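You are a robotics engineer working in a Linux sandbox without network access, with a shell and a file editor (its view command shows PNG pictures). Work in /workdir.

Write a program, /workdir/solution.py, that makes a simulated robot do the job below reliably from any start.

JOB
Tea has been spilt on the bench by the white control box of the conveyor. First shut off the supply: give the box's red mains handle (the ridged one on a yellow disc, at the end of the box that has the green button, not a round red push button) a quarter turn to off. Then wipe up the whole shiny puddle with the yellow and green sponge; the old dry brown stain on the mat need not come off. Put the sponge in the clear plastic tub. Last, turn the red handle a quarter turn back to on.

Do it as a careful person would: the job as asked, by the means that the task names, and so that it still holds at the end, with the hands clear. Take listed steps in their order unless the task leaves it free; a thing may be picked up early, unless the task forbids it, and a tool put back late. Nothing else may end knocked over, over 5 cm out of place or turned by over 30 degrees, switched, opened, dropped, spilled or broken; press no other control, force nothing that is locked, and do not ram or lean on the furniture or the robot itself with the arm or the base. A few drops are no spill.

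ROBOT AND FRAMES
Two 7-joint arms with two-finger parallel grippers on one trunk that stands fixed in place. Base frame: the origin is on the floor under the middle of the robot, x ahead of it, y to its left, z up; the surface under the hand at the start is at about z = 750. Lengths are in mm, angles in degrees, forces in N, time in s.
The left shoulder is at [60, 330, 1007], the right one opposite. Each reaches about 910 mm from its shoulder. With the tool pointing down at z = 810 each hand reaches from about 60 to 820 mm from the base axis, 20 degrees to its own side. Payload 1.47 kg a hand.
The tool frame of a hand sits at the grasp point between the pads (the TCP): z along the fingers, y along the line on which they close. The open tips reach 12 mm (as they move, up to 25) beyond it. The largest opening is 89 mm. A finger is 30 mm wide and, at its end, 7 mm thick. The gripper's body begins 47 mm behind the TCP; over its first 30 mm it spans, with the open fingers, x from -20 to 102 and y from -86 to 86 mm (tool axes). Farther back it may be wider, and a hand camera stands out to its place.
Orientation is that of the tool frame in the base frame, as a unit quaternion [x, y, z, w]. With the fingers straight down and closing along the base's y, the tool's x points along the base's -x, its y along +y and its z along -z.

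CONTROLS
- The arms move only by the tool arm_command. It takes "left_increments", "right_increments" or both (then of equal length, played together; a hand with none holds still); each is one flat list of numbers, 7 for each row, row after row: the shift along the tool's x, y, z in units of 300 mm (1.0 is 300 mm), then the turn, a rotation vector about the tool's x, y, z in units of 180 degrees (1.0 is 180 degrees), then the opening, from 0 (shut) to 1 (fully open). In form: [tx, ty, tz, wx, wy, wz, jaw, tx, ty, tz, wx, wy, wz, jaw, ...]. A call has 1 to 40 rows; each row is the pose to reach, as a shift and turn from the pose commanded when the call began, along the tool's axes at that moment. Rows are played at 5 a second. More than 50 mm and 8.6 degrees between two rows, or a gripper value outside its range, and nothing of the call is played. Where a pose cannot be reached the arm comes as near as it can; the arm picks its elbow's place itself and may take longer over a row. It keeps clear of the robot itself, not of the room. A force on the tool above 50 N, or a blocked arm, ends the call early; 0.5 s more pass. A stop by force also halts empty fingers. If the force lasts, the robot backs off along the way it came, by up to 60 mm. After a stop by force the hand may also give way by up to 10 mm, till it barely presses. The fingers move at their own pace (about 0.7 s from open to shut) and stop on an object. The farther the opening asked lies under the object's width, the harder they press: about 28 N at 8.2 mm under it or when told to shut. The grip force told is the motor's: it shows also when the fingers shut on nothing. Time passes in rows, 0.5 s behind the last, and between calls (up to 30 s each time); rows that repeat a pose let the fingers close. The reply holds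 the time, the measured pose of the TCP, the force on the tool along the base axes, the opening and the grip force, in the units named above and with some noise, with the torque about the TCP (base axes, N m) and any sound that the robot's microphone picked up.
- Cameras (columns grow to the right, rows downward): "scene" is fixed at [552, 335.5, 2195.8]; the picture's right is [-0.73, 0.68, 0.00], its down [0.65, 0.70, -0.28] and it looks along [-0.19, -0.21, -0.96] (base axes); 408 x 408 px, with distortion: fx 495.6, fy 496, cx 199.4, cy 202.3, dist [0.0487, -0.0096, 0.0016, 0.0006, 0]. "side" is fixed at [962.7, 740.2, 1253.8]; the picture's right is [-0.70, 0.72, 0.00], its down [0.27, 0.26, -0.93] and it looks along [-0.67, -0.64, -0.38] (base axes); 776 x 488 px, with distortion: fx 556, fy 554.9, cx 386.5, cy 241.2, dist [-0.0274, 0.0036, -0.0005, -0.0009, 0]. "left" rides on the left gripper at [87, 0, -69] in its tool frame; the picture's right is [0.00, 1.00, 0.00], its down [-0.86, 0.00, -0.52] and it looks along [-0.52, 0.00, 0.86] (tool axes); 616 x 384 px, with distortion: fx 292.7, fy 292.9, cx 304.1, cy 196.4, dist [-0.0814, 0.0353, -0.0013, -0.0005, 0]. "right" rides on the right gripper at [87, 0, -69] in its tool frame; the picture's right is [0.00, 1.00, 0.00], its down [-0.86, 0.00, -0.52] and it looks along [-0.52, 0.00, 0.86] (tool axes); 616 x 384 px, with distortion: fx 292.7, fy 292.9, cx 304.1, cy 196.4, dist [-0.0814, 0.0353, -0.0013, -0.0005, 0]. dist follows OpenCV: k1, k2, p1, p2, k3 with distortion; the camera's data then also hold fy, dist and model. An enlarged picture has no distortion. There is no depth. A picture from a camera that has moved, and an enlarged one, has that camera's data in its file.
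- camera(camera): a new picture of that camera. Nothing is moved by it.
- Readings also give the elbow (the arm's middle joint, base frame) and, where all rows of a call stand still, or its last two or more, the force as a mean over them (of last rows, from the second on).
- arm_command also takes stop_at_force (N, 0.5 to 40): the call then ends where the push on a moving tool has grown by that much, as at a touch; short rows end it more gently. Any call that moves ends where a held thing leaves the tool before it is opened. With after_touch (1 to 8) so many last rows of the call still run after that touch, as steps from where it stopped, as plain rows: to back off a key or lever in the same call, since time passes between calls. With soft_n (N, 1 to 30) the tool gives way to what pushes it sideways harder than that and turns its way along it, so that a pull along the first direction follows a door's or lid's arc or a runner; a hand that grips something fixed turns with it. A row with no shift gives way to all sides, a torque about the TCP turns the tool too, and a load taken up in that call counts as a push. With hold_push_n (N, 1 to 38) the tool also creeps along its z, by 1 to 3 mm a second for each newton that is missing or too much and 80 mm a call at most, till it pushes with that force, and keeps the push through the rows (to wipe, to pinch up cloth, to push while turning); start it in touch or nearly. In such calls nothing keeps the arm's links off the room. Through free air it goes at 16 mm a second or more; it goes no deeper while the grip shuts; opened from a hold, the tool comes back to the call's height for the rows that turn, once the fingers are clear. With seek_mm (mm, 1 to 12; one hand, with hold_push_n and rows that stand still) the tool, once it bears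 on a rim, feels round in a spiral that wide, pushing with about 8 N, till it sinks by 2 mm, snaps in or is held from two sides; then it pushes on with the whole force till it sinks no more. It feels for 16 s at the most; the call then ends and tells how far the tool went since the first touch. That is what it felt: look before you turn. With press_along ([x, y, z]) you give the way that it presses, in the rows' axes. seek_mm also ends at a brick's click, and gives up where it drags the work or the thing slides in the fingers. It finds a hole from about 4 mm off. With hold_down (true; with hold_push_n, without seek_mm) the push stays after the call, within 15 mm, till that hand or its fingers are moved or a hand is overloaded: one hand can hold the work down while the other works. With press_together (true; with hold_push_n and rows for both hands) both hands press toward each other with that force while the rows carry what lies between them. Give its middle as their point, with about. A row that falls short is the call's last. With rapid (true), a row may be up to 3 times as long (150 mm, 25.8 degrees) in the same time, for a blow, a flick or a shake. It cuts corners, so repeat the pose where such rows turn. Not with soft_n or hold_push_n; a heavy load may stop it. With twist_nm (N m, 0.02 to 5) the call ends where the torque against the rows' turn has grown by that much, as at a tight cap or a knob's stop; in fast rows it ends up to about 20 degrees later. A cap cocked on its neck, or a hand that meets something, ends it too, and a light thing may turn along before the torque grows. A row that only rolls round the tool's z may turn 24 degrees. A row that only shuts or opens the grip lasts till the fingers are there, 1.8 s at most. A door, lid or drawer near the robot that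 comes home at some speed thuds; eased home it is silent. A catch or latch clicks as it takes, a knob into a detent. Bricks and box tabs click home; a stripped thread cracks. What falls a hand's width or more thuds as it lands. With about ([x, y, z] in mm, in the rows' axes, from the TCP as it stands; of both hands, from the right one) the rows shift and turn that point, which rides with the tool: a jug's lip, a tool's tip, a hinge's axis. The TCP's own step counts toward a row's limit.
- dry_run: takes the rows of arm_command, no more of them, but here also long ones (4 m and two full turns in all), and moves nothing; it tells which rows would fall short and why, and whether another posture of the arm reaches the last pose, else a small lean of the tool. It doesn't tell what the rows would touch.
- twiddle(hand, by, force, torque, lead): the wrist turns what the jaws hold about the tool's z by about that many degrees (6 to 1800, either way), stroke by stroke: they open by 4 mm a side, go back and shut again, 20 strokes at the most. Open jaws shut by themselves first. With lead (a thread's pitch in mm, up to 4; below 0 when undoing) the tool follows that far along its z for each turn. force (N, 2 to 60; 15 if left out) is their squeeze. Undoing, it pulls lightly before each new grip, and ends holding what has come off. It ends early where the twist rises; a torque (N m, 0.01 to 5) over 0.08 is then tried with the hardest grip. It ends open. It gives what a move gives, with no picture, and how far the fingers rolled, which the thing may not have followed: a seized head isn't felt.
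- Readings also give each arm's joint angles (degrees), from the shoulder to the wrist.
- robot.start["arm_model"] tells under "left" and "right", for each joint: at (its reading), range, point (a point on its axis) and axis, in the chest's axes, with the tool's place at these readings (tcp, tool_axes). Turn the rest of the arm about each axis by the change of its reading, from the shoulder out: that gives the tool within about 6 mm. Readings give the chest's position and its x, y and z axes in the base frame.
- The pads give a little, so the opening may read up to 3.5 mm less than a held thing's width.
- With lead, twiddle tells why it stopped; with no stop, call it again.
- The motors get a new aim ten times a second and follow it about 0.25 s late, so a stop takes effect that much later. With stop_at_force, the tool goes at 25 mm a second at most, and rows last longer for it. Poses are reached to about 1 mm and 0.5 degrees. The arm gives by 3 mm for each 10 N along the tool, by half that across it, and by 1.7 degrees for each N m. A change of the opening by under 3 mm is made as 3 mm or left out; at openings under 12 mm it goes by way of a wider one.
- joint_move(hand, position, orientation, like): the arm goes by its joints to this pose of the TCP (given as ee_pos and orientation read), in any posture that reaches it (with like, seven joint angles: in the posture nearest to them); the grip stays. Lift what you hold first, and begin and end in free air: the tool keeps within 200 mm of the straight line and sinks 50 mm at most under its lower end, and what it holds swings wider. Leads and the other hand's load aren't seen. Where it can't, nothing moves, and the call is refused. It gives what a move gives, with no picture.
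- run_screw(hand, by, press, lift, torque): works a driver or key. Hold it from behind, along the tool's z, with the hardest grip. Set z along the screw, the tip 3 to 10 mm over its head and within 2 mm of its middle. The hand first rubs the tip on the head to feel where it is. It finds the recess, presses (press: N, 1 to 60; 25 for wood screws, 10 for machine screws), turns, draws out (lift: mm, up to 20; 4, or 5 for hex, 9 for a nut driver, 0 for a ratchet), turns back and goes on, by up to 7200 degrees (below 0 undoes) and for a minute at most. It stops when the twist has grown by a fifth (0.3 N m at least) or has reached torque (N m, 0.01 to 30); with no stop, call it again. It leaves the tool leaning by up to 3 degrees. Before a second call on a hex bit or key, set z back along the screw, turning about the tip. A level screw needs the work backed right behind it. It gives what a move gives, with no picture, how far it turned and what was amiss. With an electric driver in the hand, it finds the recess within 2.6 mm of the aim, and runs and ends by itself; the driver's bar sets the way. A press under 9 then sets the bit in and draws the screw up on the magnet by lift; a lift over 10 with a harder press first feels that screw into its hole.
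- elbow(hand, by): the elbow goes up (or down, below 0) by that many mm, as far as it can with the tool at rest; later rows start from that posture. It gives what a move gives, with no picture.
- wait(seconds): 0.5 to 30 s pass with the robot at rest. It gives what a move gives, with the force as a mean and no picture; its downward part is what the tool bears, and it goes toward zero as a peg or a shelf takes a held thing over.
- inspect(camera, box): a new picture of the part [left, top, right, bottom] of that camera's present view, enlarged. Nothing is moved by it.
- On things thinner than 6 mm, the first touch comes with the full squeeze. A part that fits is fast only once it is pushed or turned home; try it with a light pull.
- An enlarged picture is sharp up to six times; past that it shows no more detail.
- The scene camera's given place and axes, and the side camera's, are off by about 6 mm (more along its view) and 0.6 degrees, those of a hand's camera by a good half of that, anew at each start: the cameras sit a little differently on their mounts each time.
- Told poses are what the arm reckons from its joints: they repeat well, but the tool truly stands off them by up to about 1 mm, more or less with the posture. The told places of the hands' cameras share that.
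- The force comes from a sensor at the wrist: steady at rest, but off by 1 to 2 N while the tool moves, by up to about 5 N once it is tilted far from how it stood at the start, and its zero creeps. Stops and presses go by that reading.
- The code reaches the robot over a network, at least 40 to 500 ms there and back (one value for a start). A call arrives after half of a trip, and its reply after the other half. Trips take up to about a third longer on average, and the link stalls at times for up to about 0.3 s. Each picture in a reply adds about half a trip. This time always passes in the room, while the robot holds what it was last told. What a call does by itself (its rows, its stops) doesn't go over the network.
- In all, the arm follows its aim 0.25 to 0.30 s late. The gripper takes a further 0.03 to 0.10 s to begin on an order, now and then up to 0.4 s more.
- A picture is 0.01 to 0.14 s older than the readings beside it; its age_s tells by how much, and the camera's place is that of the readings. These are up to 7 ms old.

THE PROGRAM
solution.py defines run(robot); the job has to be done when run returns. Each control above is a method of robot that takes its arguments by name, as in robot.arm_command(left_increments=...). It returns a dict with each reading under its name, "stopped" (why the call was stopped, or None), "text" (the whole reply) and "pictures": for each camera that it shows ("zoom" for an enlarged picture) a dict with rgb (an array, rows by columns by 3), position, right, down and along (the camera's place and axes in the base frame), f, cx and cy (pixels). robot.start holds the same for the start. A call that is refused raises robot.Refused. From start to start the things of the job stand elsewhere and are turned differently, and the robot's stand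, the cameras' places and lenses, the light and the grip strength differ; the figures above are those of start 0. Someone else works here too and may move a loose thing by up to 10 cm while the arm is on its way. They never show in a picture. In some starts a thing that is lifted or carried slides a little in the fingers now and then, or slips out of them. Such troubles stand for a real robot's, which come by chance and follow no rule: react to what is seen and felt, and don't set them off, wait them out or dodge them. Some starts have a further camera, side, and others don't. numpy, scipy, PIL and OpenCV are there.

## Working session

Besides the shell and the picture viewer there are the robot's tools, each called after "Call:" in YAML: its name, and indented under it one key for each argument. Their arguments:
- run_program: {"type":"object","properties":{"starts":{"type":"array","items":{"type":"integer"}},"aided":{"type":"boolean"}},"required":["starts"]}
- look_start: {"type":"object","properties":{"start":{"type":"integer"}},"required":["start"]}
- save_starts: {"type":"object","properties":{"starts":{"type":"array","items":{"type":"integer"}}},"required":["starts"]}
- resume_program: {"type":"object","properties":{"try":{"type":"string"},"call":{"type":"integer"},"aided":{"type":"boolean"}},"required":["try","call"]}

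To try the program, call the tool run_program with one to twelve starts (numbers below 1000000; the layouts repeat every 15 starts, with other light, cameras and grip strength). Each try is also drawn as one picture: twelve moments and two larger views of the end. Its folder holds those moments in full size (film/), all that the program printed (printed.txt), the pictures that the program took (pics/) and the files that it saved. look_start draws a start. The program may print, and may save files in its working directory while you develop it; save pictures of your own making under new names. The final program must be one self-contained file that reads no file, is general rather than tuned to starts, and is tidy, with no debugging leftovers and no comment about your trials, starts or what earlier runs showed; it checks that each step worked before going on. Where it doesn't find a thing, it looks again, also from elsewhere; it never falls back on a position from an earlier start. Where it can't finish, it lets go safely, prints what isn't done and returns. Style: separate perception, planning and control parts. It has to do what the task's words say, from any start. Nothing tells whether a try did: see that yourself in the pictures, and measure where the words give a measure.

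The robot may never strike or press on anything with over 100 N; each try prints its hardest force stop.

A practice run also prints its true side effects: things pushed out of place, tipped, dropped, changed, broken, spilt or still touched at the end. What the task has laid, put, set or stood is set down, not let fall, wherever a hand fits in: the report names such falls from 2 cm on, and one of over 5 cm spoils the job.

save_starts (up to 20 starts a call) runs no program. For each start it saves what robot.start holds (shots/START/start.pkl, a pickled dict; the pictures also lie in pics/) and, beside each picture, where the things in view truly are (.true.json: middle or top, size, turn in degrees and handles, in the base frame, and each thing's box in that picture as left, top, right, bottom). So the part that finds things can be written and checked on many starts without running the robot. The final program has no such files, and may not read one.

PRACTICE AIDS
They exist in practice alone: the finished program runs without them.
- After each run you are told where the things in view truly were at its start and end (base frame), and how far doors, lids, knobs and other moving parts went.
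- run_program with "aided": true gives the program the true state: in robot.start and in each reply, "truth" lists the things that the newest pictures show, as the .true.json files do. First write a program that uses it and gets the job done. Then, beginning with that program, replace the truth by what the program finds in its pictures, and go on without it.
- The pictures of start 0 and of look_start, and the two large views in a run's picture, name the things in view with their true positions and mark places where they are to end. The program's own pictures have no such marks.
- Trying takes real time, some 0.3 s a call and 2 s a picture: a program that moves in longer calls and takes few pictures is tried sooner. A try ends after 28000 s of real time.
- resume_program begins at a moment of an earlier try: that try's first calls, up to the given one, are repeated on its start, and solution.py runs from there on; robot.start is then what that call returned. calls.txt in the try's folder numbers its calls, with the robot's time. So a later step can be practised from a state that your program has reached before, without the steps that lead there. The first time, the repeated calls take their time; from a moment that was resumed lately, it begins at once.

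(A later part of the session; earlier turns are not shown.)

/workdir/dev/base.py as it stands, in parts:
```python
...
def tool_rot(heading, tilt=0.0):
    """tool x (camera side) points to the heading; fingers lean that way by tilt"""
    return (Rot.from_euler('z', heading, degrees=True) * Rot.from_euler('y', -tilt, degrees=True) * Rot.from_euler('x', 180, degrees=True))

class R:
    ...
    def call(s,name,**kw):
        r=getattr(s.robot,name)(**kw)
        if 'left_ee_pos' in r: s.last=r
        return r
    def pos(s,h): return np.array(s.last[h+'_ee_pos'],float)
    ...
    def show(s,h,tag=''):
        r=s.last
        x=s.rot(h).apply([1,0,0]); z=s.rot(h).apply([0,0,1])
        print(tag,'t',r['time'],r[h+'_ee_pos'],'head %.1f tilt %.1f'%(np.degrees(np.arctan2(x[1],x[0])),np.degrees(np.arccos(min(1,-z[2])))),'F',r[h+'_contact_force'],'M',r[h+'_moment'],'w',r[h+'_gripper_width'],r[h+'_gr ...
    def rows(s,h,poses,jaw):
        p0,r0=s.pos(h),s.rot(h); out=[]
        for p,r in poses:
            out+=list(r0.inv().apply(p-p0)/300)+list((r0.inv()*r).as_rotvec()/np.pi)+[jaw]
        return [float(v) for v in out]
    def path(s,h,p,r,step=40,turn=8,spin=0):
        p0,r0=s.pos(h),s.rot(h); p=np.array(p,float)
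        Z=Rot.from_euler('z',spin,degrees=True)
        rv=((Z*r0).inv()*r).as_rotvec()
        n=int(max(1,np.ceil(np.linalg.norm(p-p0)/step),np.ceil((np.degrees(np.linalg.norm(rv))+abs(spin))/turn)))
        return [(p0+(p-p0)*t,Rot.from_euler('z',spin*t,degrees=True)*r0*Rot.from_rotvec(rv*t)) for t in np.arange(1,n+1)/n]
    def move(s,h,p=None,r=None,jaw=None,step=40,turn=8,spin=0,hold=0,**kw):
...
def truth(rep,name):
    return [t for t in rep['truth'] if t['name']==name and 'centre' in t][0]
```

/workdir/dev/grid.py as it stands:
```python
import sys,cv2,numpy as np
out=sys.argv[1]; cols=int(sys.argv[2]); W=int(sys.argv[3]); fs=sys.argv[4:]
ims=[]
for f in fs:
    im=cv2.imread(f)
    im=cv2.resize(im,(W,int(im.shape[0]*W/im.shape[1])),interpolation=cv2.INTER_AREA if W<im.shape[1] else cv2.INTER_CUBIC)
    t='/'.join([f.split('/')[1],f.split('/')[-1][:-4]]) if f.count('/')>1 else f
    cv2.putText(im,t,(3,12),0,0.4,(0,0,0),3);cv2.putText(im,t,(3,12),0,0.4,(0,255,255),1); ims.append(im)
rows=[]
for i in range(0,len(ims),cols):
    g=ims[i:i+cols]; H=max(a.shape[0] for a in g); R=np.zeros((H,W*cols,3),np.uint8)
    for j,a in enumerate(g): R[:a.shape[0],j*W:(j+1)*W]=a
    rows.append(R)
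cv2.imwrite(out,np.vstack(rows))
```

View /workdir/view/g.png

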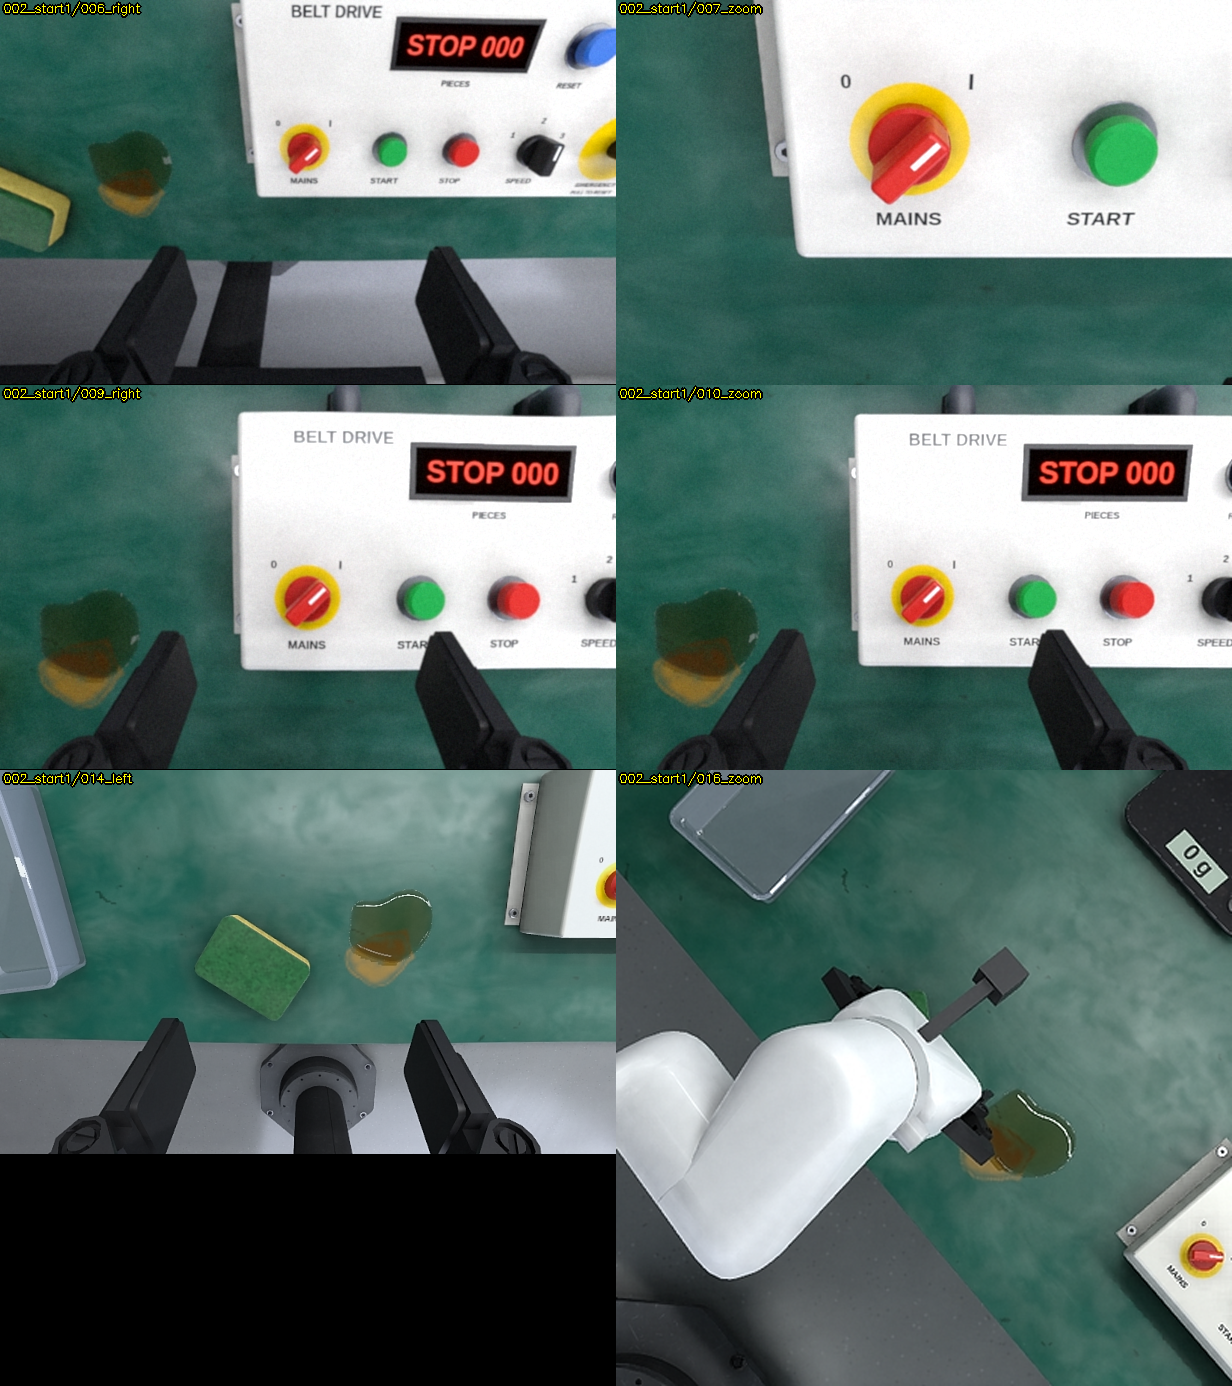

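```bash
cd /workdir; sed -i 's/out+=list(r0.inv().apply(p-p0)\/300)+list((r0.inv()\*r).as_rotvec()\/np.pi)+\[jaw\]/v=(r0.inv()*r).as_rotvec(); n=np.linalg.norm(v)\n            if n>2 and v@prev<0: v=v*(n-2*np.pi)\/n\n            prev=v; out+=list(r0.inv().apply(p-p0)\/300)+list(v\/np.pi)+[jaw]/; s/p0,r0=s.pos(h),s.rot(h); out=\[\]/p0,r0=s.pos(h),s.rot(h); out=[]; prev=np.zeros(3)/' dev/base.py
cat dev/base.py > solution.py; cat >> solution.py <<'E'
def run(robot):
    b=R(robot); h='right'
    sw=np.array(truth(robot.start,'belt mains switch')['centre'])
    b.move(h,[620,-130,900],tool_rot(0),spin=-180)
    for w in (88.8,70,60,50,30,10,0):
        b.move(h,[620,-150,785],tool_rot(0),jaw=w,hold=4)
        r=b.move(h,[620,-150,755],step=3,stop_at_force=4); b.show(h,'touch %s'%w)
        b.move(h,[620,-150,785])
    print(r['text'][:400])
    b.move(h,[620,-150,880])
    b.move(h,sw+[0,0,60],tool_rot(-45),hold=2)
    r=b.move(h,sw+[0,0,20],step=3,stop_at_force=3); b.show(h,'handle top')
    b.move(h,sw+[0,0,60],hold=1)
    b.move(h,jaw=24,hold=3)
    r=b.move(h,sw+[0,0,10],step=3,stop_at_force=3); b.show(h,'hub top')
    b.move(h,b.pos(h)+[0,0,3],hold=1); b.show(h)
    b.call('camera',camera=h)
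    r=b.move(h,jaw=0,hold=2); b.show(h,'closed')
    b.call('camera',camera=h)
    for a in range(-35,56,10):
        r=b.move(h,None,tool_rot(a),twist_nm=1.0); b.show(h,'turn'); print(truth(r,'belt mains switch')['now'] if any(t['name']=='belt mains switch' for t in r['truth']) else None, [k for k in r if 'sound' in k or 'hear' in k], [l for l in r['text'].split('\n') if not l.startswith(('left','right','chest','time'))])
        if r['stopped']: break
    b.move(h,jaw=26,hold=2); b.show(h)
    b.move(h,b.pos(h)+[0,0,50])
    b.move(h,sw+[-20,0,60],tool_rot(0,25),jaw=89)
    b.call('camera',camera=h)
    b.move(h,[450,-400,1000],tool_rot(0))
    h='left'
    sp=truth(robot.start,'sponge'); c=np.array(sp['centre'])
    b.move(h,[640,60,950],tool_rot(0,20),spin=180)
    b.move(h,c+[0,0,80],tool_rot(56,10),hold=1)
    b.call('camera',camera=h)
    b.move(h,[c[0],c[1],780],hold=1,step=20); b.show(h)
    b.call('camera',camera=h)
    for w in (70,62,58,54,50,45,40,30):
        b.move(h,jaw=w,hold=2); b.show(h,'grip %s'%w)
    b.call('camera',camera=h); b.call('inspect',camera='side',box=[250,150,550,350])
E
```

```text
(no output)
```

Call:
run_program:
  starts: [1]
  aided: true

```text
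start 1: the program ran to its end; ended at 95 s after 62 calls; force stops 0; side effects: sponge is still touched; sponge was laid on the spill, not wiped over it; picture: runs/003_start1/film.png
truly, at the start (base frame, mm): belt mains switch middle [720.0, -205.0, 815.0], turned to 90.0 degrees (shut 0.0, open 90.0); sponge middle [640.0, 107.0, 766.0]; clear plastic tub top [719.0, 351.0, 754.0], turned 8.0 degrees
truly, at the end (base frame, mm): belt mains switch middle [720.0, -205.0, 815.0], turned to -0.0 degrees (shut 0.0, open 90.0); sponge middle [641.0, 107.0, 766.0]; clear plastic tub top [719.0, 351.0, 754.0], turned 8.0 degrees; clear plastic tub middle [719.0, 351.0, 778.0], turned 8.0 degrees; emergency stop middle [722.0, -455.0, 830.0], slid to 0.0 (shut 0.0, open 8.0); belt speed dial middle [720.0, -385.0, 815.0], turned to 60.0 degrees (shut 0.0, open 120.0); red stop button middle [720.0, -325.0, 814.0], slid to -0.0 (shut 0.0, open 4.0); digital scale tare button middle [964.0, 5.0, 769.0], slid to -0.0 (shut 0.0, open 2.0); green start button middle [720.0, -270.0, 814.0], slid to -0.0 (shut 0.0, open 4.0); line lamp switch middle [788.0, -455.0, 815.0], turned to 90.0 degrees (shut 0.0, open 90.0); counter reset button middle [792.0, -392.0, 814.0], slid to -0.0 (shut 0.0, open 4.0); digital scale middle [1050.0, 60.0, 759.0], turned -90.0 degrees; black watch shell middle [933.0, -188.0, 759.0], turned -88.0 degrees; black watch shell middle [983.0, -183.0, 759.0], turned -82.0 degrees
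truly, parts that move: belt mains switch turns from 0 (shut) to 90 (open) degrees: 90 at the start, -0 to 90 on the way, -0 at the end; green start button slides from 0 (shut) to 4 (open) mm: -0 at the start, -0 to -0 on the way, -0 at the end; red stop button slides from 0 (shut) to 4 (open) mm: -0 at the start, -0 to -0 on the way, -0 at the end; belt speed dial turns from 0 (shut) to 120 (open) degrees: 60 at the start, 60 to 60 on the way, 60 at the end; counter reset button slides from 0 (shut) to 4 (open) mm: -0 at the start, -0 to -0 on the way, -0 at the end; emergency stop slides from 0 (shut) to 8 (open) mm: 0 at the start, 0 to 0 on the way, 0 at the end; line lamp switch turns from 0 (shut) to 90 (open) degrees: 90 at the start, 90 to 90 on the way, 90 at the end; digital scale tare button slides from 0 (shut) to 2 (open) mm: -0 at the start, -0 to -0 on the way, -0 at the end
50.6, -23.7, 66.8, 19.8, 66.3, -3.8] None
39.9 [] []
turn t 59.4 [720.2, -204.7, 838.6] head 14.9 tilt 0.0 F [-0.4, -0.7, 0.0] M [0.15, -0.47, 0.03] w 8.8 27.6 q [24.0, 50.2, -21.8, 66.9, 18.1, 66.0, -12.8] None
30.1 [] []
turn t 60.4 [720.1, -204.7, 838.6] head 25.1 tilt 0.1 F [0.5, 0.1, 0.5] M [-0.1, 0.46, -0.02] w 8.8 27.7 q [22.8, 49.8, -19.8, 67.0, 16.4, 65.7, -22.2] None
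20.0 [] []
turn t 61.5 [720.1, -204.7, 838.6] head 35.2 tilt 0.1 F [0.0, 0.1, 0.7] M [-0.24, 0.35, 0.03] w 8.8 27.8 q [21.7, 49.5, -17.8, 67.1, 14.7, 65.4, -31.4] None
9.9 [] []
turn t 62.5 [720.1, -204.6, 838.6] head 44.9 tilt 0.1 F [0.0, -0.2, -0.2] M [0.05, -0.02, -0.01] w 8.8 27.8 q [20.6, 49.2, -15.9, 67.2, 13.1, 65.2, -40.4] None
0.1 ['heard'] ['heard: click']
turn t 63.5 [720.1, -204.6, 838.7] head 53.5 tilt 0.1 F [0.1, 0.4, -0.2] M [0.07, 0.0, -0.88] w 12.8 27.7 q [20.7, 49.2, -16.1, 67.2, 13.3, 65.2, -49.2] None
-0.0 [] []
 t 65.0 [720.1, -204.7, 838.8] head 55.0 tilt 0.1 F [0.0, -0.6, -0.1] M [0.08, 0.01, 0.01] w 26.4 0.0 q [20.5, 49.2, -15.8, 67.3, 13.1, 65.2, -50.6] None
 t 80.7 [639.6, 106.0, 779.9] head 55.8 tilt 10.4 F [-0.1, 0.0, 0.4] M [-0.03, -0.01, 0.01] w 88.8 0.1 q [68.0, 63.4, -62.1, 87.9, 50.4, 60.0, 53.4] None
grip 70 t 82.3 [639.5, 105.9, 779.9] head 55.8 tilt 10.4 F [-0.1, 0.0, 0.4] M [-0.02, -0.01, 0.0] w 70.0 0.1 q [68.1, 63.4, -62.1, 88.0, 50.4, 60.0, 53.4] None
grip 62 t 83.7 [639.5, 105.9, 780.3] head 55.9 tilt 10.4 F [-0.2, 0.3, 1.1] M [-0.04, 0.01, 0.0] w 62.4 1.6 q [68.1, 63.3, -62.2, 88.0, 50.4, 60.0, 53.4] None
grip 58 t 85.2 [639.7, 106.3, 780.9] head 55.9 tilt 9.9 F [-0.1, -0.1, 2.1] M [0.01, 0.01, 0.0] w 58.9 3.9 q [67.7, 63.1, -62.0, 87.8, 50.4, 60.4, 53.2] None
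grip 54 t 87.2 [639.8, 106.1, 781.2] head 55.9 tilt 10.0 F [-0.1, -0.1, 2.9] M [-0.01, 0.03, 0.0] w 56.0 5.3 q [67.7, 63.1, -62.0, 87.7, 50.4, 60.4, 53.3] None
grip 50 t 89.3 [640.0, 105.9, 781.9] head 55.9 tilt 10.0 F [-0.4, 0.1, 3.2] M [-0.02, 0.01, 0.0] w 51.6 6.3 q [67.8, 63.1, -62.1, 87.8, 50.4, 60.4, 53.3] None
grip 45 t 90.7 [640.4, 105.7, 782.0] head 55.9 tilt 10.1 F [-0.7, 0.1, 4.1] M [0.0, 0.04, 0.0] w 47.6 7.3 q [67.8, 63.1, -62.1, 87.8, 50.4, 60.3, 53.4] None
grip 40 t 92.7 [640.4, 105.8, 782.4] head 55.9 tilt 10.3 F [-0.8, -0.2, 5.2] M [0.04, 0.05, 0.01] w 42.8 9.4 q [68.0, 63.0, -62.1, 88.0, 50.4, 60.0, 53.3] None
grip 30 t 94.4 [640.4, 105.7, 783.8] head 55.8 tilt 10.4 F [-0.9, -0.3, 6.1] M [0.01, 0.01, 0.01] w 34.4 12.8 q [68.0, 63.1, -62.3, 87.8, 50.1, 60.3, 53.5] None
```

```bash
cd /workdir; cut -c1-175 runs/003_start1/printed.txt | grep -v '^left\|^right' | head -28; P=runs/003_start1/pics; python3 dev/grid.py view/g.png 3 520 $(ls $P/*.png | grep -v 000_)
```

```text
touch 88.8 t 10.1 [619.5, -149.5, 762.5] head -0.1 tilt 0.1 F [0.6, -0.5, 0.3] M [0.06, 0.07, 0.0] w 88.8 0.3 q [41.3, 41.7, -27.4, 98.2, 25.0, 46.2, 2.3] stopped in row 10 (r
touch 70 t 14.7 [620.2, -149.6, 768.9] head 0.0 tilt 0.1 F [-0.2, -0.5, 0.7] M [0.08, 0.05, 0.0] w 70.0 0.3 q [41.1, 41.0, -27.3, 98.0, 24.3, 46.9, 2.7] stopped in row 8 (righ
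touch 60 t 19.2 [619.9, -150.0, 771.4] head 0.0 tilt 0.4 F [-0.3, -0.3, 0.8] M [0.0, 0.01, 0.01] w 60.0 0.0 q [40.6, 40.6, -27.0, 97.9, 24.1, 47.4, 2.7] stopped in row 7 (righ
touch 50 t 23.8 [620.5, -150.5, 773.1] head 0.0 tilt 0.1 F [-0.1, -0.2, 0.7] M [0.01, 0.03, 0.02] w 50.0 0.2 q [40.7, 40.4, -26.9, 98.0, 23.4, 47.3, 3.1] stopped in row 7 (rig
touch 30 t 28.0 [621.0, -150.3, 775.3] head 0.0 tilt 0.2 F [0.0, -0.4, 0.5] M [0.06, -0.03, -0.01] w 30.0 0.1 q [40.5, 40.2, -26.8, 97.9, 23.1, 47.5, 3.3] stopped in row 6 (ri
touch 10 t 32.2 [620.2, -150.5, 775.4] head 0.0 tilt 0.4 F [-0.3, -0.3, 0.6] M [0.03, 0.0, 0.01] w 10.0 0.1 q [40.1, 40.0, -26.4, 97.8, 23.1, 47.8, 3.3] stopped in row 6 (righ
touch 0 t 36.4 [619.8, -150.4, 774.6] head 0.0 tilt 0.2 F [-0.3, -0.4, 0.3] M [0.04, -0.03, 0.02] w 0.0 23.1 q [40.2, 39.9, -26.3, 98.2, 22.7, 47.1, 3.6] stopped in row 6 (rig
time: 36.4
handle top t 43.6 [720.3, -205.0, 852.4] head -45.0 tilt 0.6 F [-0.1, -0.1, 0.5] M [0.01, 0.03, 0.01] w 0.0 23.0 q [30.2, 52.8, -34.2, 64.3, 28.1, 71.0, 42.8] stopped in row 1
hub top t 50.2 [720.4, -204.6, 835.6] head -45.0 tilt 0.6 F [0.2, -0.6, 0.4] M [0.05, 0.01, 0.01] w 24.0 0.5 q [30.0, 53.7, -33.1, 65.4, 28.0, 68.9, 42.8] stopped in row 16 (r
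 t 51.2 [720.4, -204.7, 838.8] head -45.0 tilt 0.4 F [0.0, -0.3, 0.0] M [0.03, 0.0, 0.02] w 24.0 0.0 q [30.0, 53.4, -33.2, 65.3, 27.9, 69.2, 42.9] None
closed t 53.0 [720.3, -204.7, 838.6] head -45.0 tilt 0.4 F [-0.7, -0.6, 0.0] M [0.04, 0.0, 0.03] w 8.8 27.6 q [30.0, 53.4, -33.2, 65.3, 27.9, 69.2, 42.8] None
turn t 54.2 [720.1, -204.8, 838.6] head -35.0 tilt 0.1 F [0.2, -0.2, 0.1] M [-0.03, -0.05, -0.05] w 8.8 28.4 q [29.3, 52.4, -31.3, 66.5, 26.5, 67.8, 33.2] None
80.0 [] []
turn t 55.2 [720.1, -204.8, 838.6] head -25.0 tilt 0.1 F [0.1, -0.4, 0.1] M [0.05, 0.0, 0.02] w 8.8 28.2 q [28.2, 51.9, -29.4, 66.6, 24.8, 67.4, 24.0] None
70.1 [] []
turn t 56.2 [720.1, -204.8, 838.6] head -14.9 tilt 0.1 F [-0.4, -0.5, -0.1] M [-0.11, -0.45, -0.02] w 8.8 28.3 q [27.2, 51.4, -27.5, 66.7, 23.2, 67.0, 14.7] None
60.0 [] []
turn t 57.3 [720.2, -204.8, 838.6] head -5.0 tilt 0.1 F [-0.9, -0.1, -0.1] M [-0.05, -0.48, 0.0] w 8.8 27.7 q [26.1, 51.0, -25.6, 66.8, 21.5, 66.7, 5.6] None
50.2 [] []
turn t 58.3 [720.2, -204.7, 838.6] head 5.0 tilt 0.0 F [-0.6, 0.0, 0.5] M [0.0, -0.05, 0.02] w 8.8 27.3 q [25.0, 50.6, -23.7, 66.8, 19.8, 66.3, -3.8] None
39.9 [] []
turn t 59.4 [720.2, -204.7, 838.6] head 14.9 tilt 0.0 F [-0.4, -0.7, 0.0] M [0.15, -0.47, 0.03] w 8.8 27.6 q [24.0, 50.2, -21.8, 66.9, 18.1, 66.0, -12.8] None
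30.1 [] []
turn t 60.4 [720.1, -204.7, 838.6] head 25.1 tilt 0.1 F [0.5, 0.1, 0.5] M [-0.1, 0.46, -0.02] w 8.8 27.7 q [22.8, 49.8, -19.8, 67.0, 16.4, 65.7, -22.2] None
20.0 [] []
turn t 61.5 [720.1, -204.7, 838.6] head 35.2 tilt 0.1 F [0.0, 0.1, 0.7] M [-0.24, 0.35, 0.03] w 8.8 27.8 q [21.7, 49.5, -17.8, 67.1, 14.7, 65.4, -31.4] None
9.9 [] []
```

View /workdir/view/g.png

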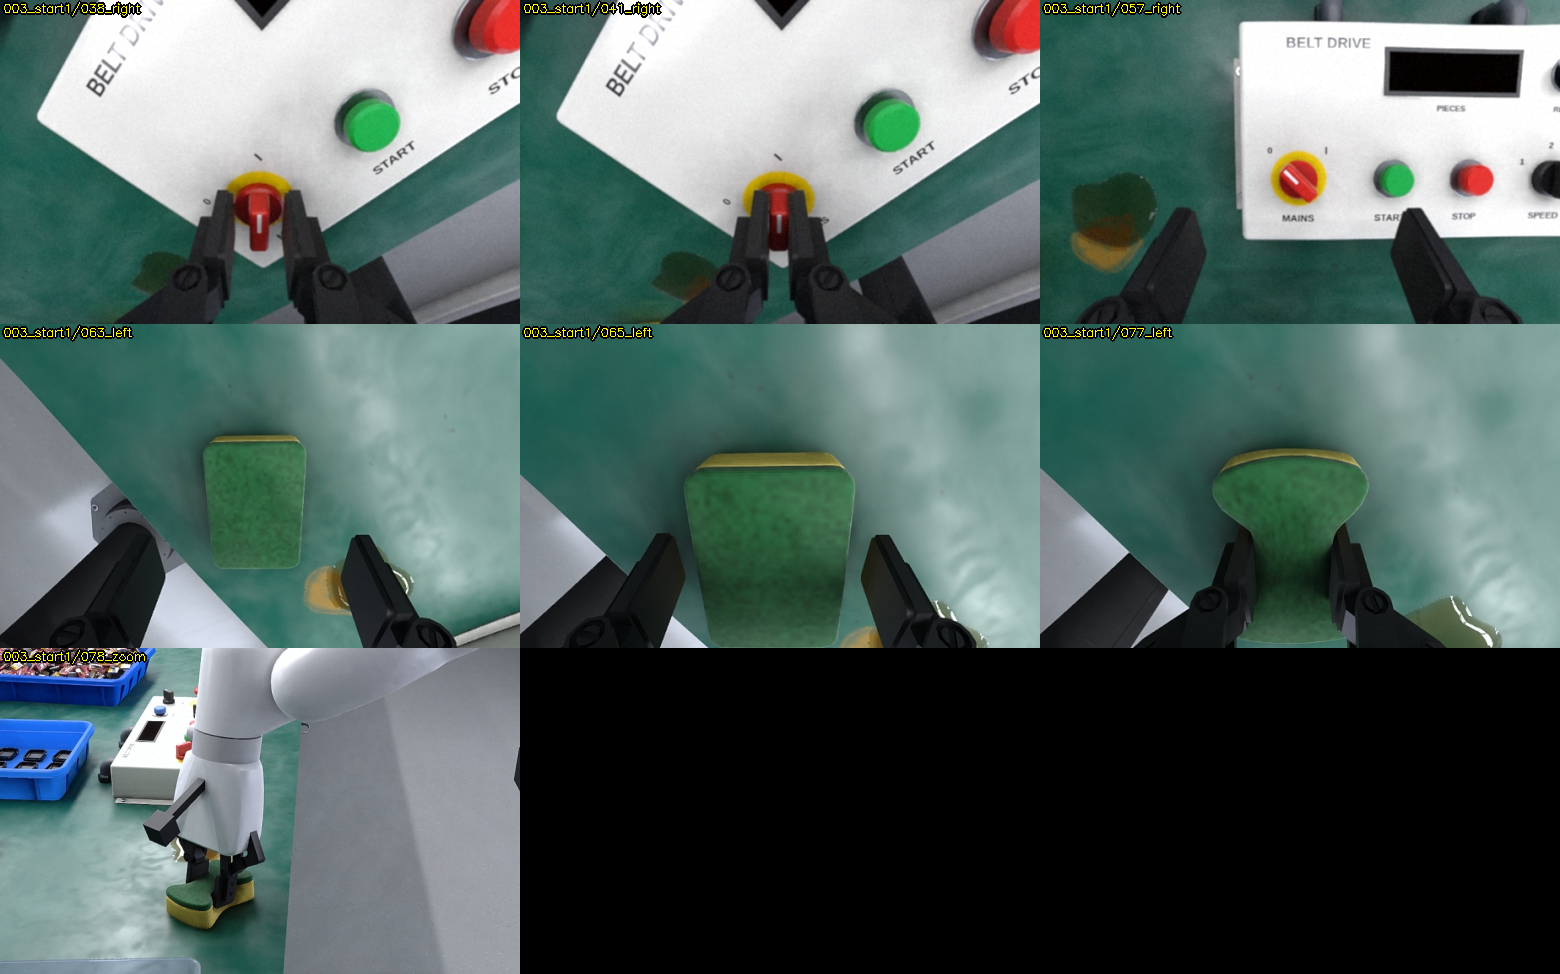

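```bash
cd /workdir; tail -14 runs/003_start1/calls.txt; cat > dev/cam.py <<'E'
import numpy as np, cv2, json
class View:
    def __init__(s,p):
        s.rgb=p['rgb']; s.o=np.array(p['position'],float); s.R=np.array([p['right'],p['down'],p['along']],float)
        s.K=np.array([[p['f'],0,p['cx']],[0,p.get('fy',p['f']),p['cy']],[0,0,1]],float); s.d=np.array(p.get('dist',[0]*5),float)
    def project(s,P):
        P=np.asarray(P,float); c=(P-s.o)@s.R.T; x=c[...,0]/c[...,2]; y=c[...,1]/c[...,2]; r=x*x+y*y; k1,k2,p1,p2,k3=s.d
        g=1+r*(k1+r*(k2+r*k3))
        return np.stack([s.K[0,0]*(x*g+2*p1*x*y+p2*(r+2*x*x))+s.K[0,2], s.K[1,1]*(y*g+p1*(r+2*y*y)+2*p2*x*y)+s.K[1,2]],-1)
    def onplane(s,uv,z):
        n=cv2.undistortPoints(np.asarray(uv,float).reshape(-1,1,2),s.K,s.d).reshape(-1,2); d=np.c_[n,np.ones(len(n))]@s.R
        return s.o+d*((z-s.o[2])/d[:,2])[:,None]
    def ortho(s,c,half,z,res=1.0):
        a=np.arange(-half,half+1e-6,res); X,Y=np.meshgrid(c[0]-a,c[1]-a,indexing='ij')
        uv=s.project(np.stack([X,Y,np.full_like(X,z)],-1)).astype(np.float32)
        return cv2.remap(s.rgb,uv[...,0],uv[...,1],cv2.INTER_LINEAR)
def load(f):
    p=json.load(open(f[:-4]+'.json')); p['rgb']=cv2.imread(f)[:,:,::-1].copy(); return View(p)
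E
python3 - <<'E'
import sys; sys.path.insert(0,'dev')
from cam import *
v=load('runs/002_start1/pics/014_left.png'); print(v.onplane([[390,160],[351,160],[431,150],[400,122],[385,190],[380,213]],750))
ims=[]
import pickle,glob
for s in range(15):
    d=pickle.load(open(f'shots/{s}/start.pkl','rb'))
    sw=[t for t in json.load(open(f'shots/{s}/pics/000_scene.true.json'))['things'] if 'mains' in t['name']][0]['centre']
    ims.append(View(d['pictures']['left']).ortho(np.array(sw[:2])+[-40,180],70,750,0.5)[:,:,::-1])
cv2.imwrite('view/g.png',np.vstack([np.hstack(ims[i:i+5]) for i in (0,5,10)]))
E
```

```text
49 78.9 s arm_command
50 79.0 s camera
51 80.7 s arm_command
52 80.8 s camera
53 82.3 s arm_command
54 83.7 s arm_command
55 85.2 s arm_command
56 87.2 s arm_command
57 89.3 s arm_command
58 90.7 s arm_command
59 92.7 s arm_command
60 94.4 s arm_command
61 94.5 s camera
62 94.6 s inspect
[[676.69916285 -26.56215266 750.        ]
 [676.50839787  12.95662675 750.        ]
 [687.02587081 -68.02793639 750.        ]
 [714.14995901 -34.6510047  750.        ]
 [646.01744912 -23.08937006 750.        ]
 [621.66991128 -19.20043635 750.        ]]
```

View /workdir/view/g.png

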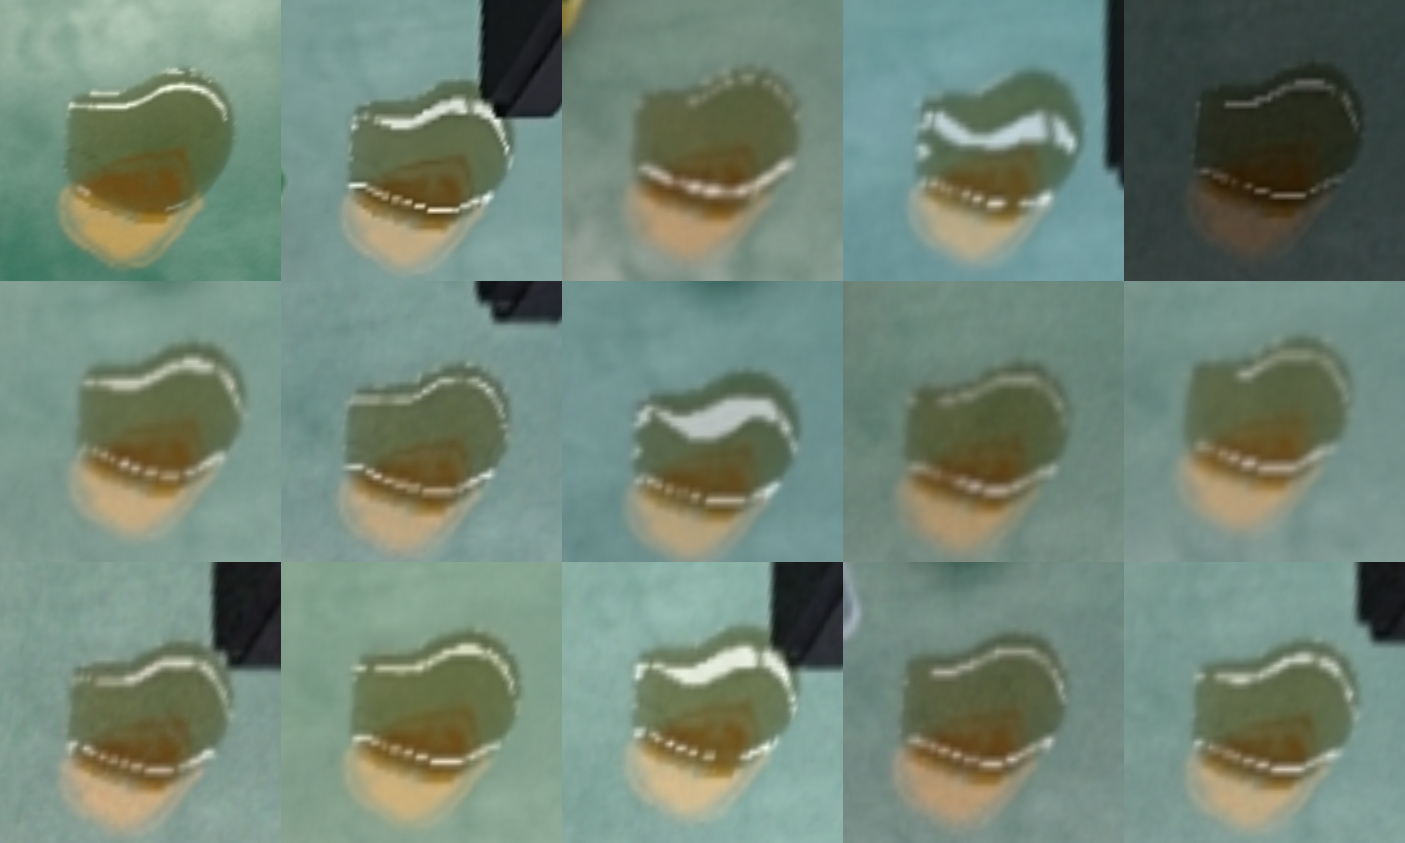

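```bash
cd /workdir; cat dev/base.py > solution.py; cat >> solution.py <<'E'
def run(robot):
    b=R(robot); h='left'; b.jaw[h]=45/88.8
    def look():
        b.move(h,[700,90,850],tool_rot(0,10)); b.show(h,'look')
        b.call('camera',camera=h)
        b.call('inspect',camera='scene',box=[190,170,260,240])
    b.move(h,b.pos(h)+[0,0,40],step=15); b.show(h)
    look()
    b.move(h,[678,50,790],tool_rot(0,10)); b.show(h)
    b.move(h,[678,50,770],step=3,stop_at_force=2); b.show(h,'touch')
    r=b.move(h,hold=4,hold_push_n=5); b.show(h,'push')
    for y in (20,-10,-40,-70):
        r=b.move(h,[678,y,b.pos(h)[2]],step=10,hold_push_n=5); b.show(h,'wipe'); print([l for l in r['text'].split('\n') if not l.startswith(('left','right','chest','time'))])
    b.call('camera',camera=h)
    b.move(h,b.pos(h)+[0,0,40],step=15); b.show(h)
    look()
    b.move(h,[678,-70,790],tool_rot(0,10)); b.show(h)
    b.move(h,[678,-70,770],step=3,stop_at_force=2); b.show(h,'touch')
    r=b.move(h,hold=4,hold_push_n=5); b.show(h,'push')
    r=b.move(h,[678,50,b.pos(h)[2]],step=10,hold_push_n=5); b.show(h,'wipe')
    b.move(h,b.pos(h)+[0,0,40],step=15); b.show(h)
    look()
E
```

```text
(no output)
```

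Call:
resume_program:
  try: "003_start1"
  call: 58
  aided: true

```text
start 1: the program ran to its end; ended at 118 s after 24 calls; force stops 0; side effects: sponge is still touched; picture: runs/004_start1/film.png
truly, at the start (base frame, mm): belt mains switch middle [720.0, -205.0, 815.0], turned to 90.0 degrees (shut 0.0, open 90.0); sponge middle [640.0, 107.0, 766.0]; clear plastic tub top [719.0, 351.0, 754.0], turned 8.0 degrees
truly, at the end (base frame, mm): belt mains switch middle [720.0, -205.0, 815.0], turned to -0.0 degrees (shut 0.0, open 90.0); sponge middle [702.0, 90.0, 831.0]; clear plastic tub top [719.0, 351.0, 754.0], turned 8.0 degrees; clear plastic tub middle [719.0, 351.0, 778.0], turned 8.0 degrees; digital scale tare button middle [964.0, 5.0, 769.0], slid to -0.0 (shut 0.0, open 2.0); emergency stop middle [722.0, -455.0, 830.0], slid to 0.0 (shut 0.0, open 8.0); belt speed dial middle [720.0, -385.0, 815.0], turned to 60.0 degrees (shut 0.0, open 120.0); red stop button middle [720.0, -325.0, 814.0], slid to -0.0 (shut 0.0, open 4.0); green start button middle [720.0, -270.0, 814.0], slid to -0.0 (shut 0.0, open 4.0); digital scale middle [1050.0, 60.0, 759.0], turned -90.0 degrees; black watch shell middle [933.0, -188.0, 759.0], turned -88.0 degrees; line lamp switch middle [788.0, -455.0, 815.0], turned to 90.0 degrees (shut 0.0, open 90.0); counter reset button middle [792.0, -392.0, 814.0], slid to -0.0 (shut 0.0, open 4.0); black watch shell middle [983.0, -183.0, 759.0], turned -82.0 degrees; black watch shell middle [935.0, -245.0, 759.0], turned -95.0 degrees; black watch shell middle [1033.0, -183.0, 759.0], turned -96.0 degrees
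truly, parts that move: belt mains switch turns from 0 (shut) to 90 (open) degrees: 90 at the start, -0 to 90 on the way, -0 at the end; green start button slides from 0 (shut) to 4 (open) mm: -0 at the start, -0 to -0 on the way, -0 at the end; red stop button slides from 0 (shut) to 4 (open) mm: -0 at the start, -0 to -0 on the way, -0 at the end; belt speed dial turns from 0 (shut) to 120 (open) degrees: 60 at the start, 60 to 60 on the way, 60 at the end; counter reset button slides from 0 (shut) to 4 (open) mm: -0 at the start, -0 to -0 on the way, -0 at the end; emergency stop slides from 0 (shut) to 8 (open) mm: 0 at the start, 0 to 0 on the way, 0 at the end; line lamp switch turns from 0 (shut) to 90 (open) degrees: 90 at the start, 90 to 90 on the way, 90 at the end; digital scale tare button slides from 0 (shut) to 2 (open) mm: -0 at the start, -0 to -0 on the way, -0 at the end
None
touch t 97.1 [677.6, 49.9, 784.9] head -0.3 tilt 9.8 F [-0.4, 0.1, 1.0] M [0.01, -0.02, 0.0] w 47.2 6.9 q [58.6, 59.5, -49.1, 79.4, 46.9, 52.7, 1.7] stopped in row 4 (left hand): the force on the tool changed by as much as was asked; the commanded pose now lies on the row's line, as far along as the tool got
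push t 98.8 [678.0, 49.7, 782.3] head -0.3 tilt 9.9 F [-1.1, 0.2, 3.5] M [0.01, 0.01, 0.01] w 47.6 7.6 q [58.4, 59.7, -48.8, 79.2, 47.0, 52.4, 1.7] None
wipe t 100.0 [679.6, 22.9, 781.9] head -0.1 tilt 10.0 F [-0.3, 3.7, 3.3] M [0.06, -0.04, 0.0] w 47.2 7.1 q [58.3, 61.9, -48.3, 74.2, 45.7, 54.2, 5.9] None
[]
wipe t 101.4 [679.5, -8.4, 780.8] head -0.1 tilt 10.0 F [0.0, 4.8, 4.4] M [0.11, -0.05, 0.0] w 47.6 7.0 q [57.9, 64.5, -47.6, 68.2, 44.5, 56.3, 10.4] None
[]
wipe t 102.9 [678.2, -40.0, 780.2] head -0.0 tilt 10.0 F [-0.5, 5.1, 4.9] M [0.1, -0.05, 0.02] w 47.6 7.2 q [56.8, 67.5, -46.8, 60.8, 43.2, 59.0, 15.1] None
[]
wipe t 104.3 [677.8, -70.7, 780.4] head -0.1 tilt 10.0 F [0.0, 4.9, 4.8] M [0.07, -0.02, 0.01] w 47.6 7.1 q [54.7, 71.3, -45.9, 51.2, 41.8, 62.4, 20.0] None
[]
 t 105.7 [676.0, -73.2, 816.9] head -0.3 tilt 9.8 F [0.0, 0.2, -0.3] M [-0.01, -0.01, 0.01] w 47.2 6.3 q [54.6, 68.1, -46.1, 50.5, 40.3, 65.8, 20.4] None
look t 107.3 [698.3, 89.4, 849.9] head 0.0 tilt 9.8 F [0.0, 0.0, -0.1] M [-0.02, 0.0, 0.0] w 47.2 6.2 q [54.2, 53.7, -50.1, 76.9, 41.6, 58.5, 0.7] None
 t 109.2 [679.6, -69.4, 790.2] head 0.5 tilt 10.3 F [0.0, 0.6, -0.2] M [-0.08, -0.01, -0.01] w 47.2 6.1 q [54.0, 69.4, -43.8, 51.9, 39.3, 62.0, 20.8] None
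touch t 110.6 [678.9, -70.1, 785.1] head 0.2 tilt 10.2 F [0.0, 0.4, 0.6] M [-0.02, -0.04, 0.0] w 47.2 6.9 q [54.9, 70.8, -46.3, 51.8, 42.4, 62.3, 19.9] stopped in row 4 (left hand): the force on the tool changed by as much as was asked; the commanded pose now lies on the row's line, as far along as the tool got
push t 112.3 [680.1, -70.4, 782.3] head 0.2 tilt 10.3 F [-1.0, 0.6, 3.2] M [0.0, -0.02, 0.0] w 47.6 8.0 q [54.7, 71.1, -46.1, 51.4, 42.4, 62.1, 19.9] None
wipe t 115.5 [678.7, 43.8, 779.8] head -0.0 tilt 10.6 F [0.1, -5.0, 4.6] M [-0.11, -0.02, 0.01] w 47.6 7.6 q [56.9, 58.2, -45.1, 79.6, 44.0, 49.8, 3.4] None
 t 116.8 [678.8, 49.5, 816.0] head 0.2 tilt 10.2 F [-0.1, 0.3, -0.5] M [-0.04, -0.02, -0.01] w 47.2 6.4 q [57.4, 54.9, -47.0, 79.5, 41.1, 53.4, 4.7] None
look t 117.8 [700.1, 89.8, 850.8] head 0.2 tilt 10.2 F [-0.2, -0.3, 0.2] M [0.02, -0.04, 0.01] w 47.2 6.5 q [52.9, 52.4, -47.7, 77.3, 39.4, 57.0, 1.8] None
```

```bash
cd /workdir; P=runs/004_start1/pics; ls $P | grep png; python3 dev/grid.py view/g.png 4 400 $(ls $P/*.png | grep -v 000_ | tail -7)
```

```text
077_left.png
078_zoom.png
088_left.png
092_left.png
093_zoom.png
101_left.png
102_zoom.png
```

View /workdir/view/g.png

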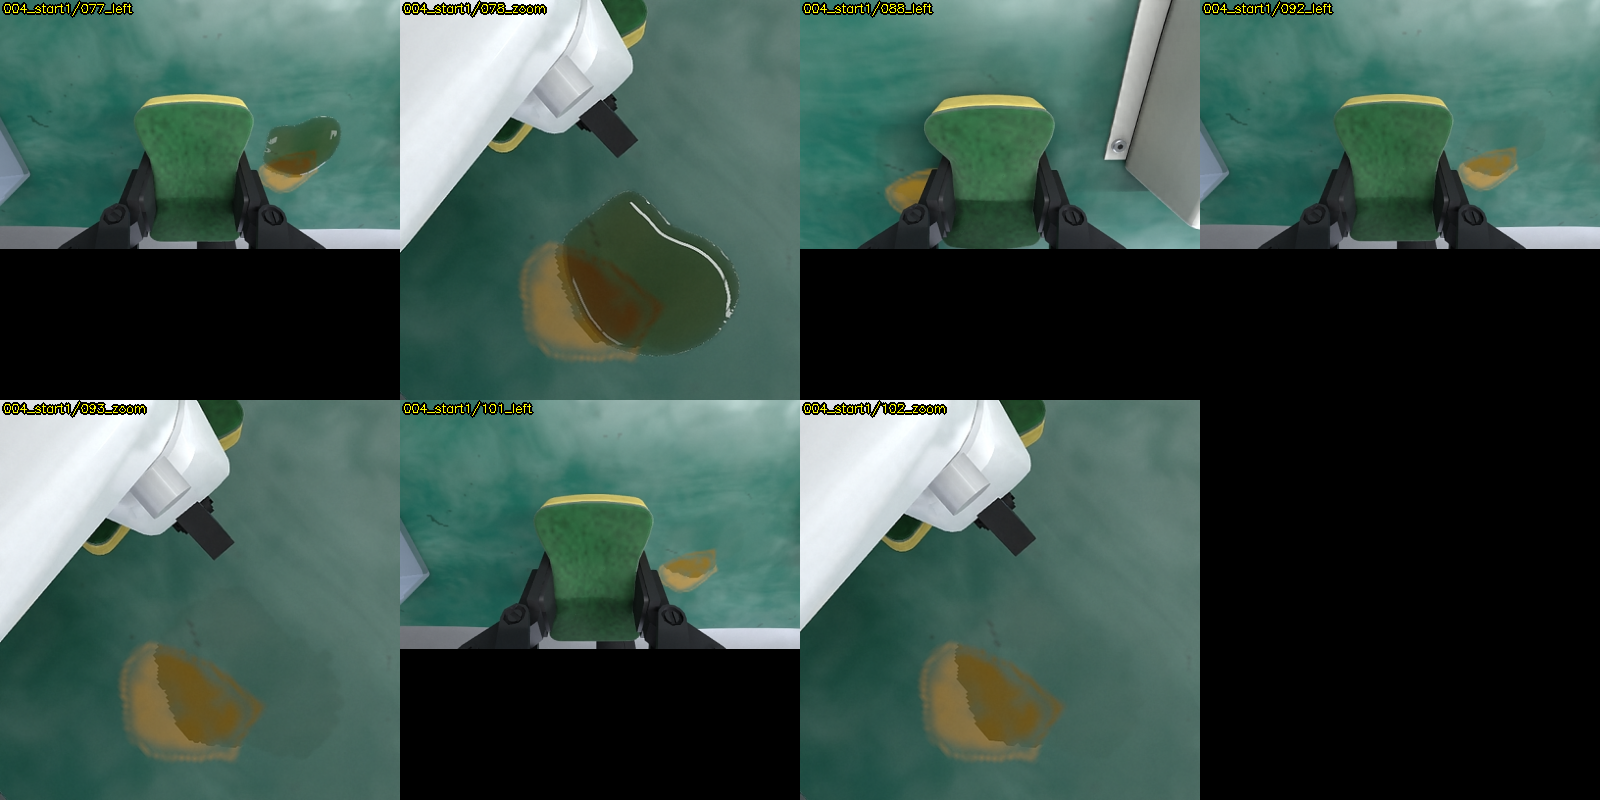

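```bash
cd /workdir; cat dev/base.py > solution.py; cat >> solution.py <<'E'
def run(robot):
    b=R(robot); h='left'
    def sp():
        r=b.call('camera',camera=h)
        try: t=truth(r,'sponge'); print('   sponge',t['centre'],t['corners']); return np.array(t['centre'])
        except Exception as e: print('not seen')
    b.move(h,[640,250,950],tool_rot(0,30),spin=180); b.show(h)
    b.move(h,[860,260,900],tool_rot(-5,52),jaw=25); b.show(h)
    c=sp()
    p=np.array([c[0]-18,c[1]+1,830])
    b.move(h,p); b.show(h)
    c=sp()
    b.move(h,p-[0,0,40],step=3,stop_at_force=2); b.show(h,'touch')
    b.move(h,b.pos(h)-[0,0,4],hold=2); b.show(h,'press')
    z=b.pos(h)[2]
    sp()
    for i in range(1,6):
        b.move(h,[p[0]-25*i,p[1]-8*i,z-1.0],step=8); b.show(h,'drag')
        sp()
    b.call('inspect',camera='side',box=[200,150,600,450])
    b.move(h,b.pos(h)+[0,0,50]); sp()
E
```

```text
(no output)
```

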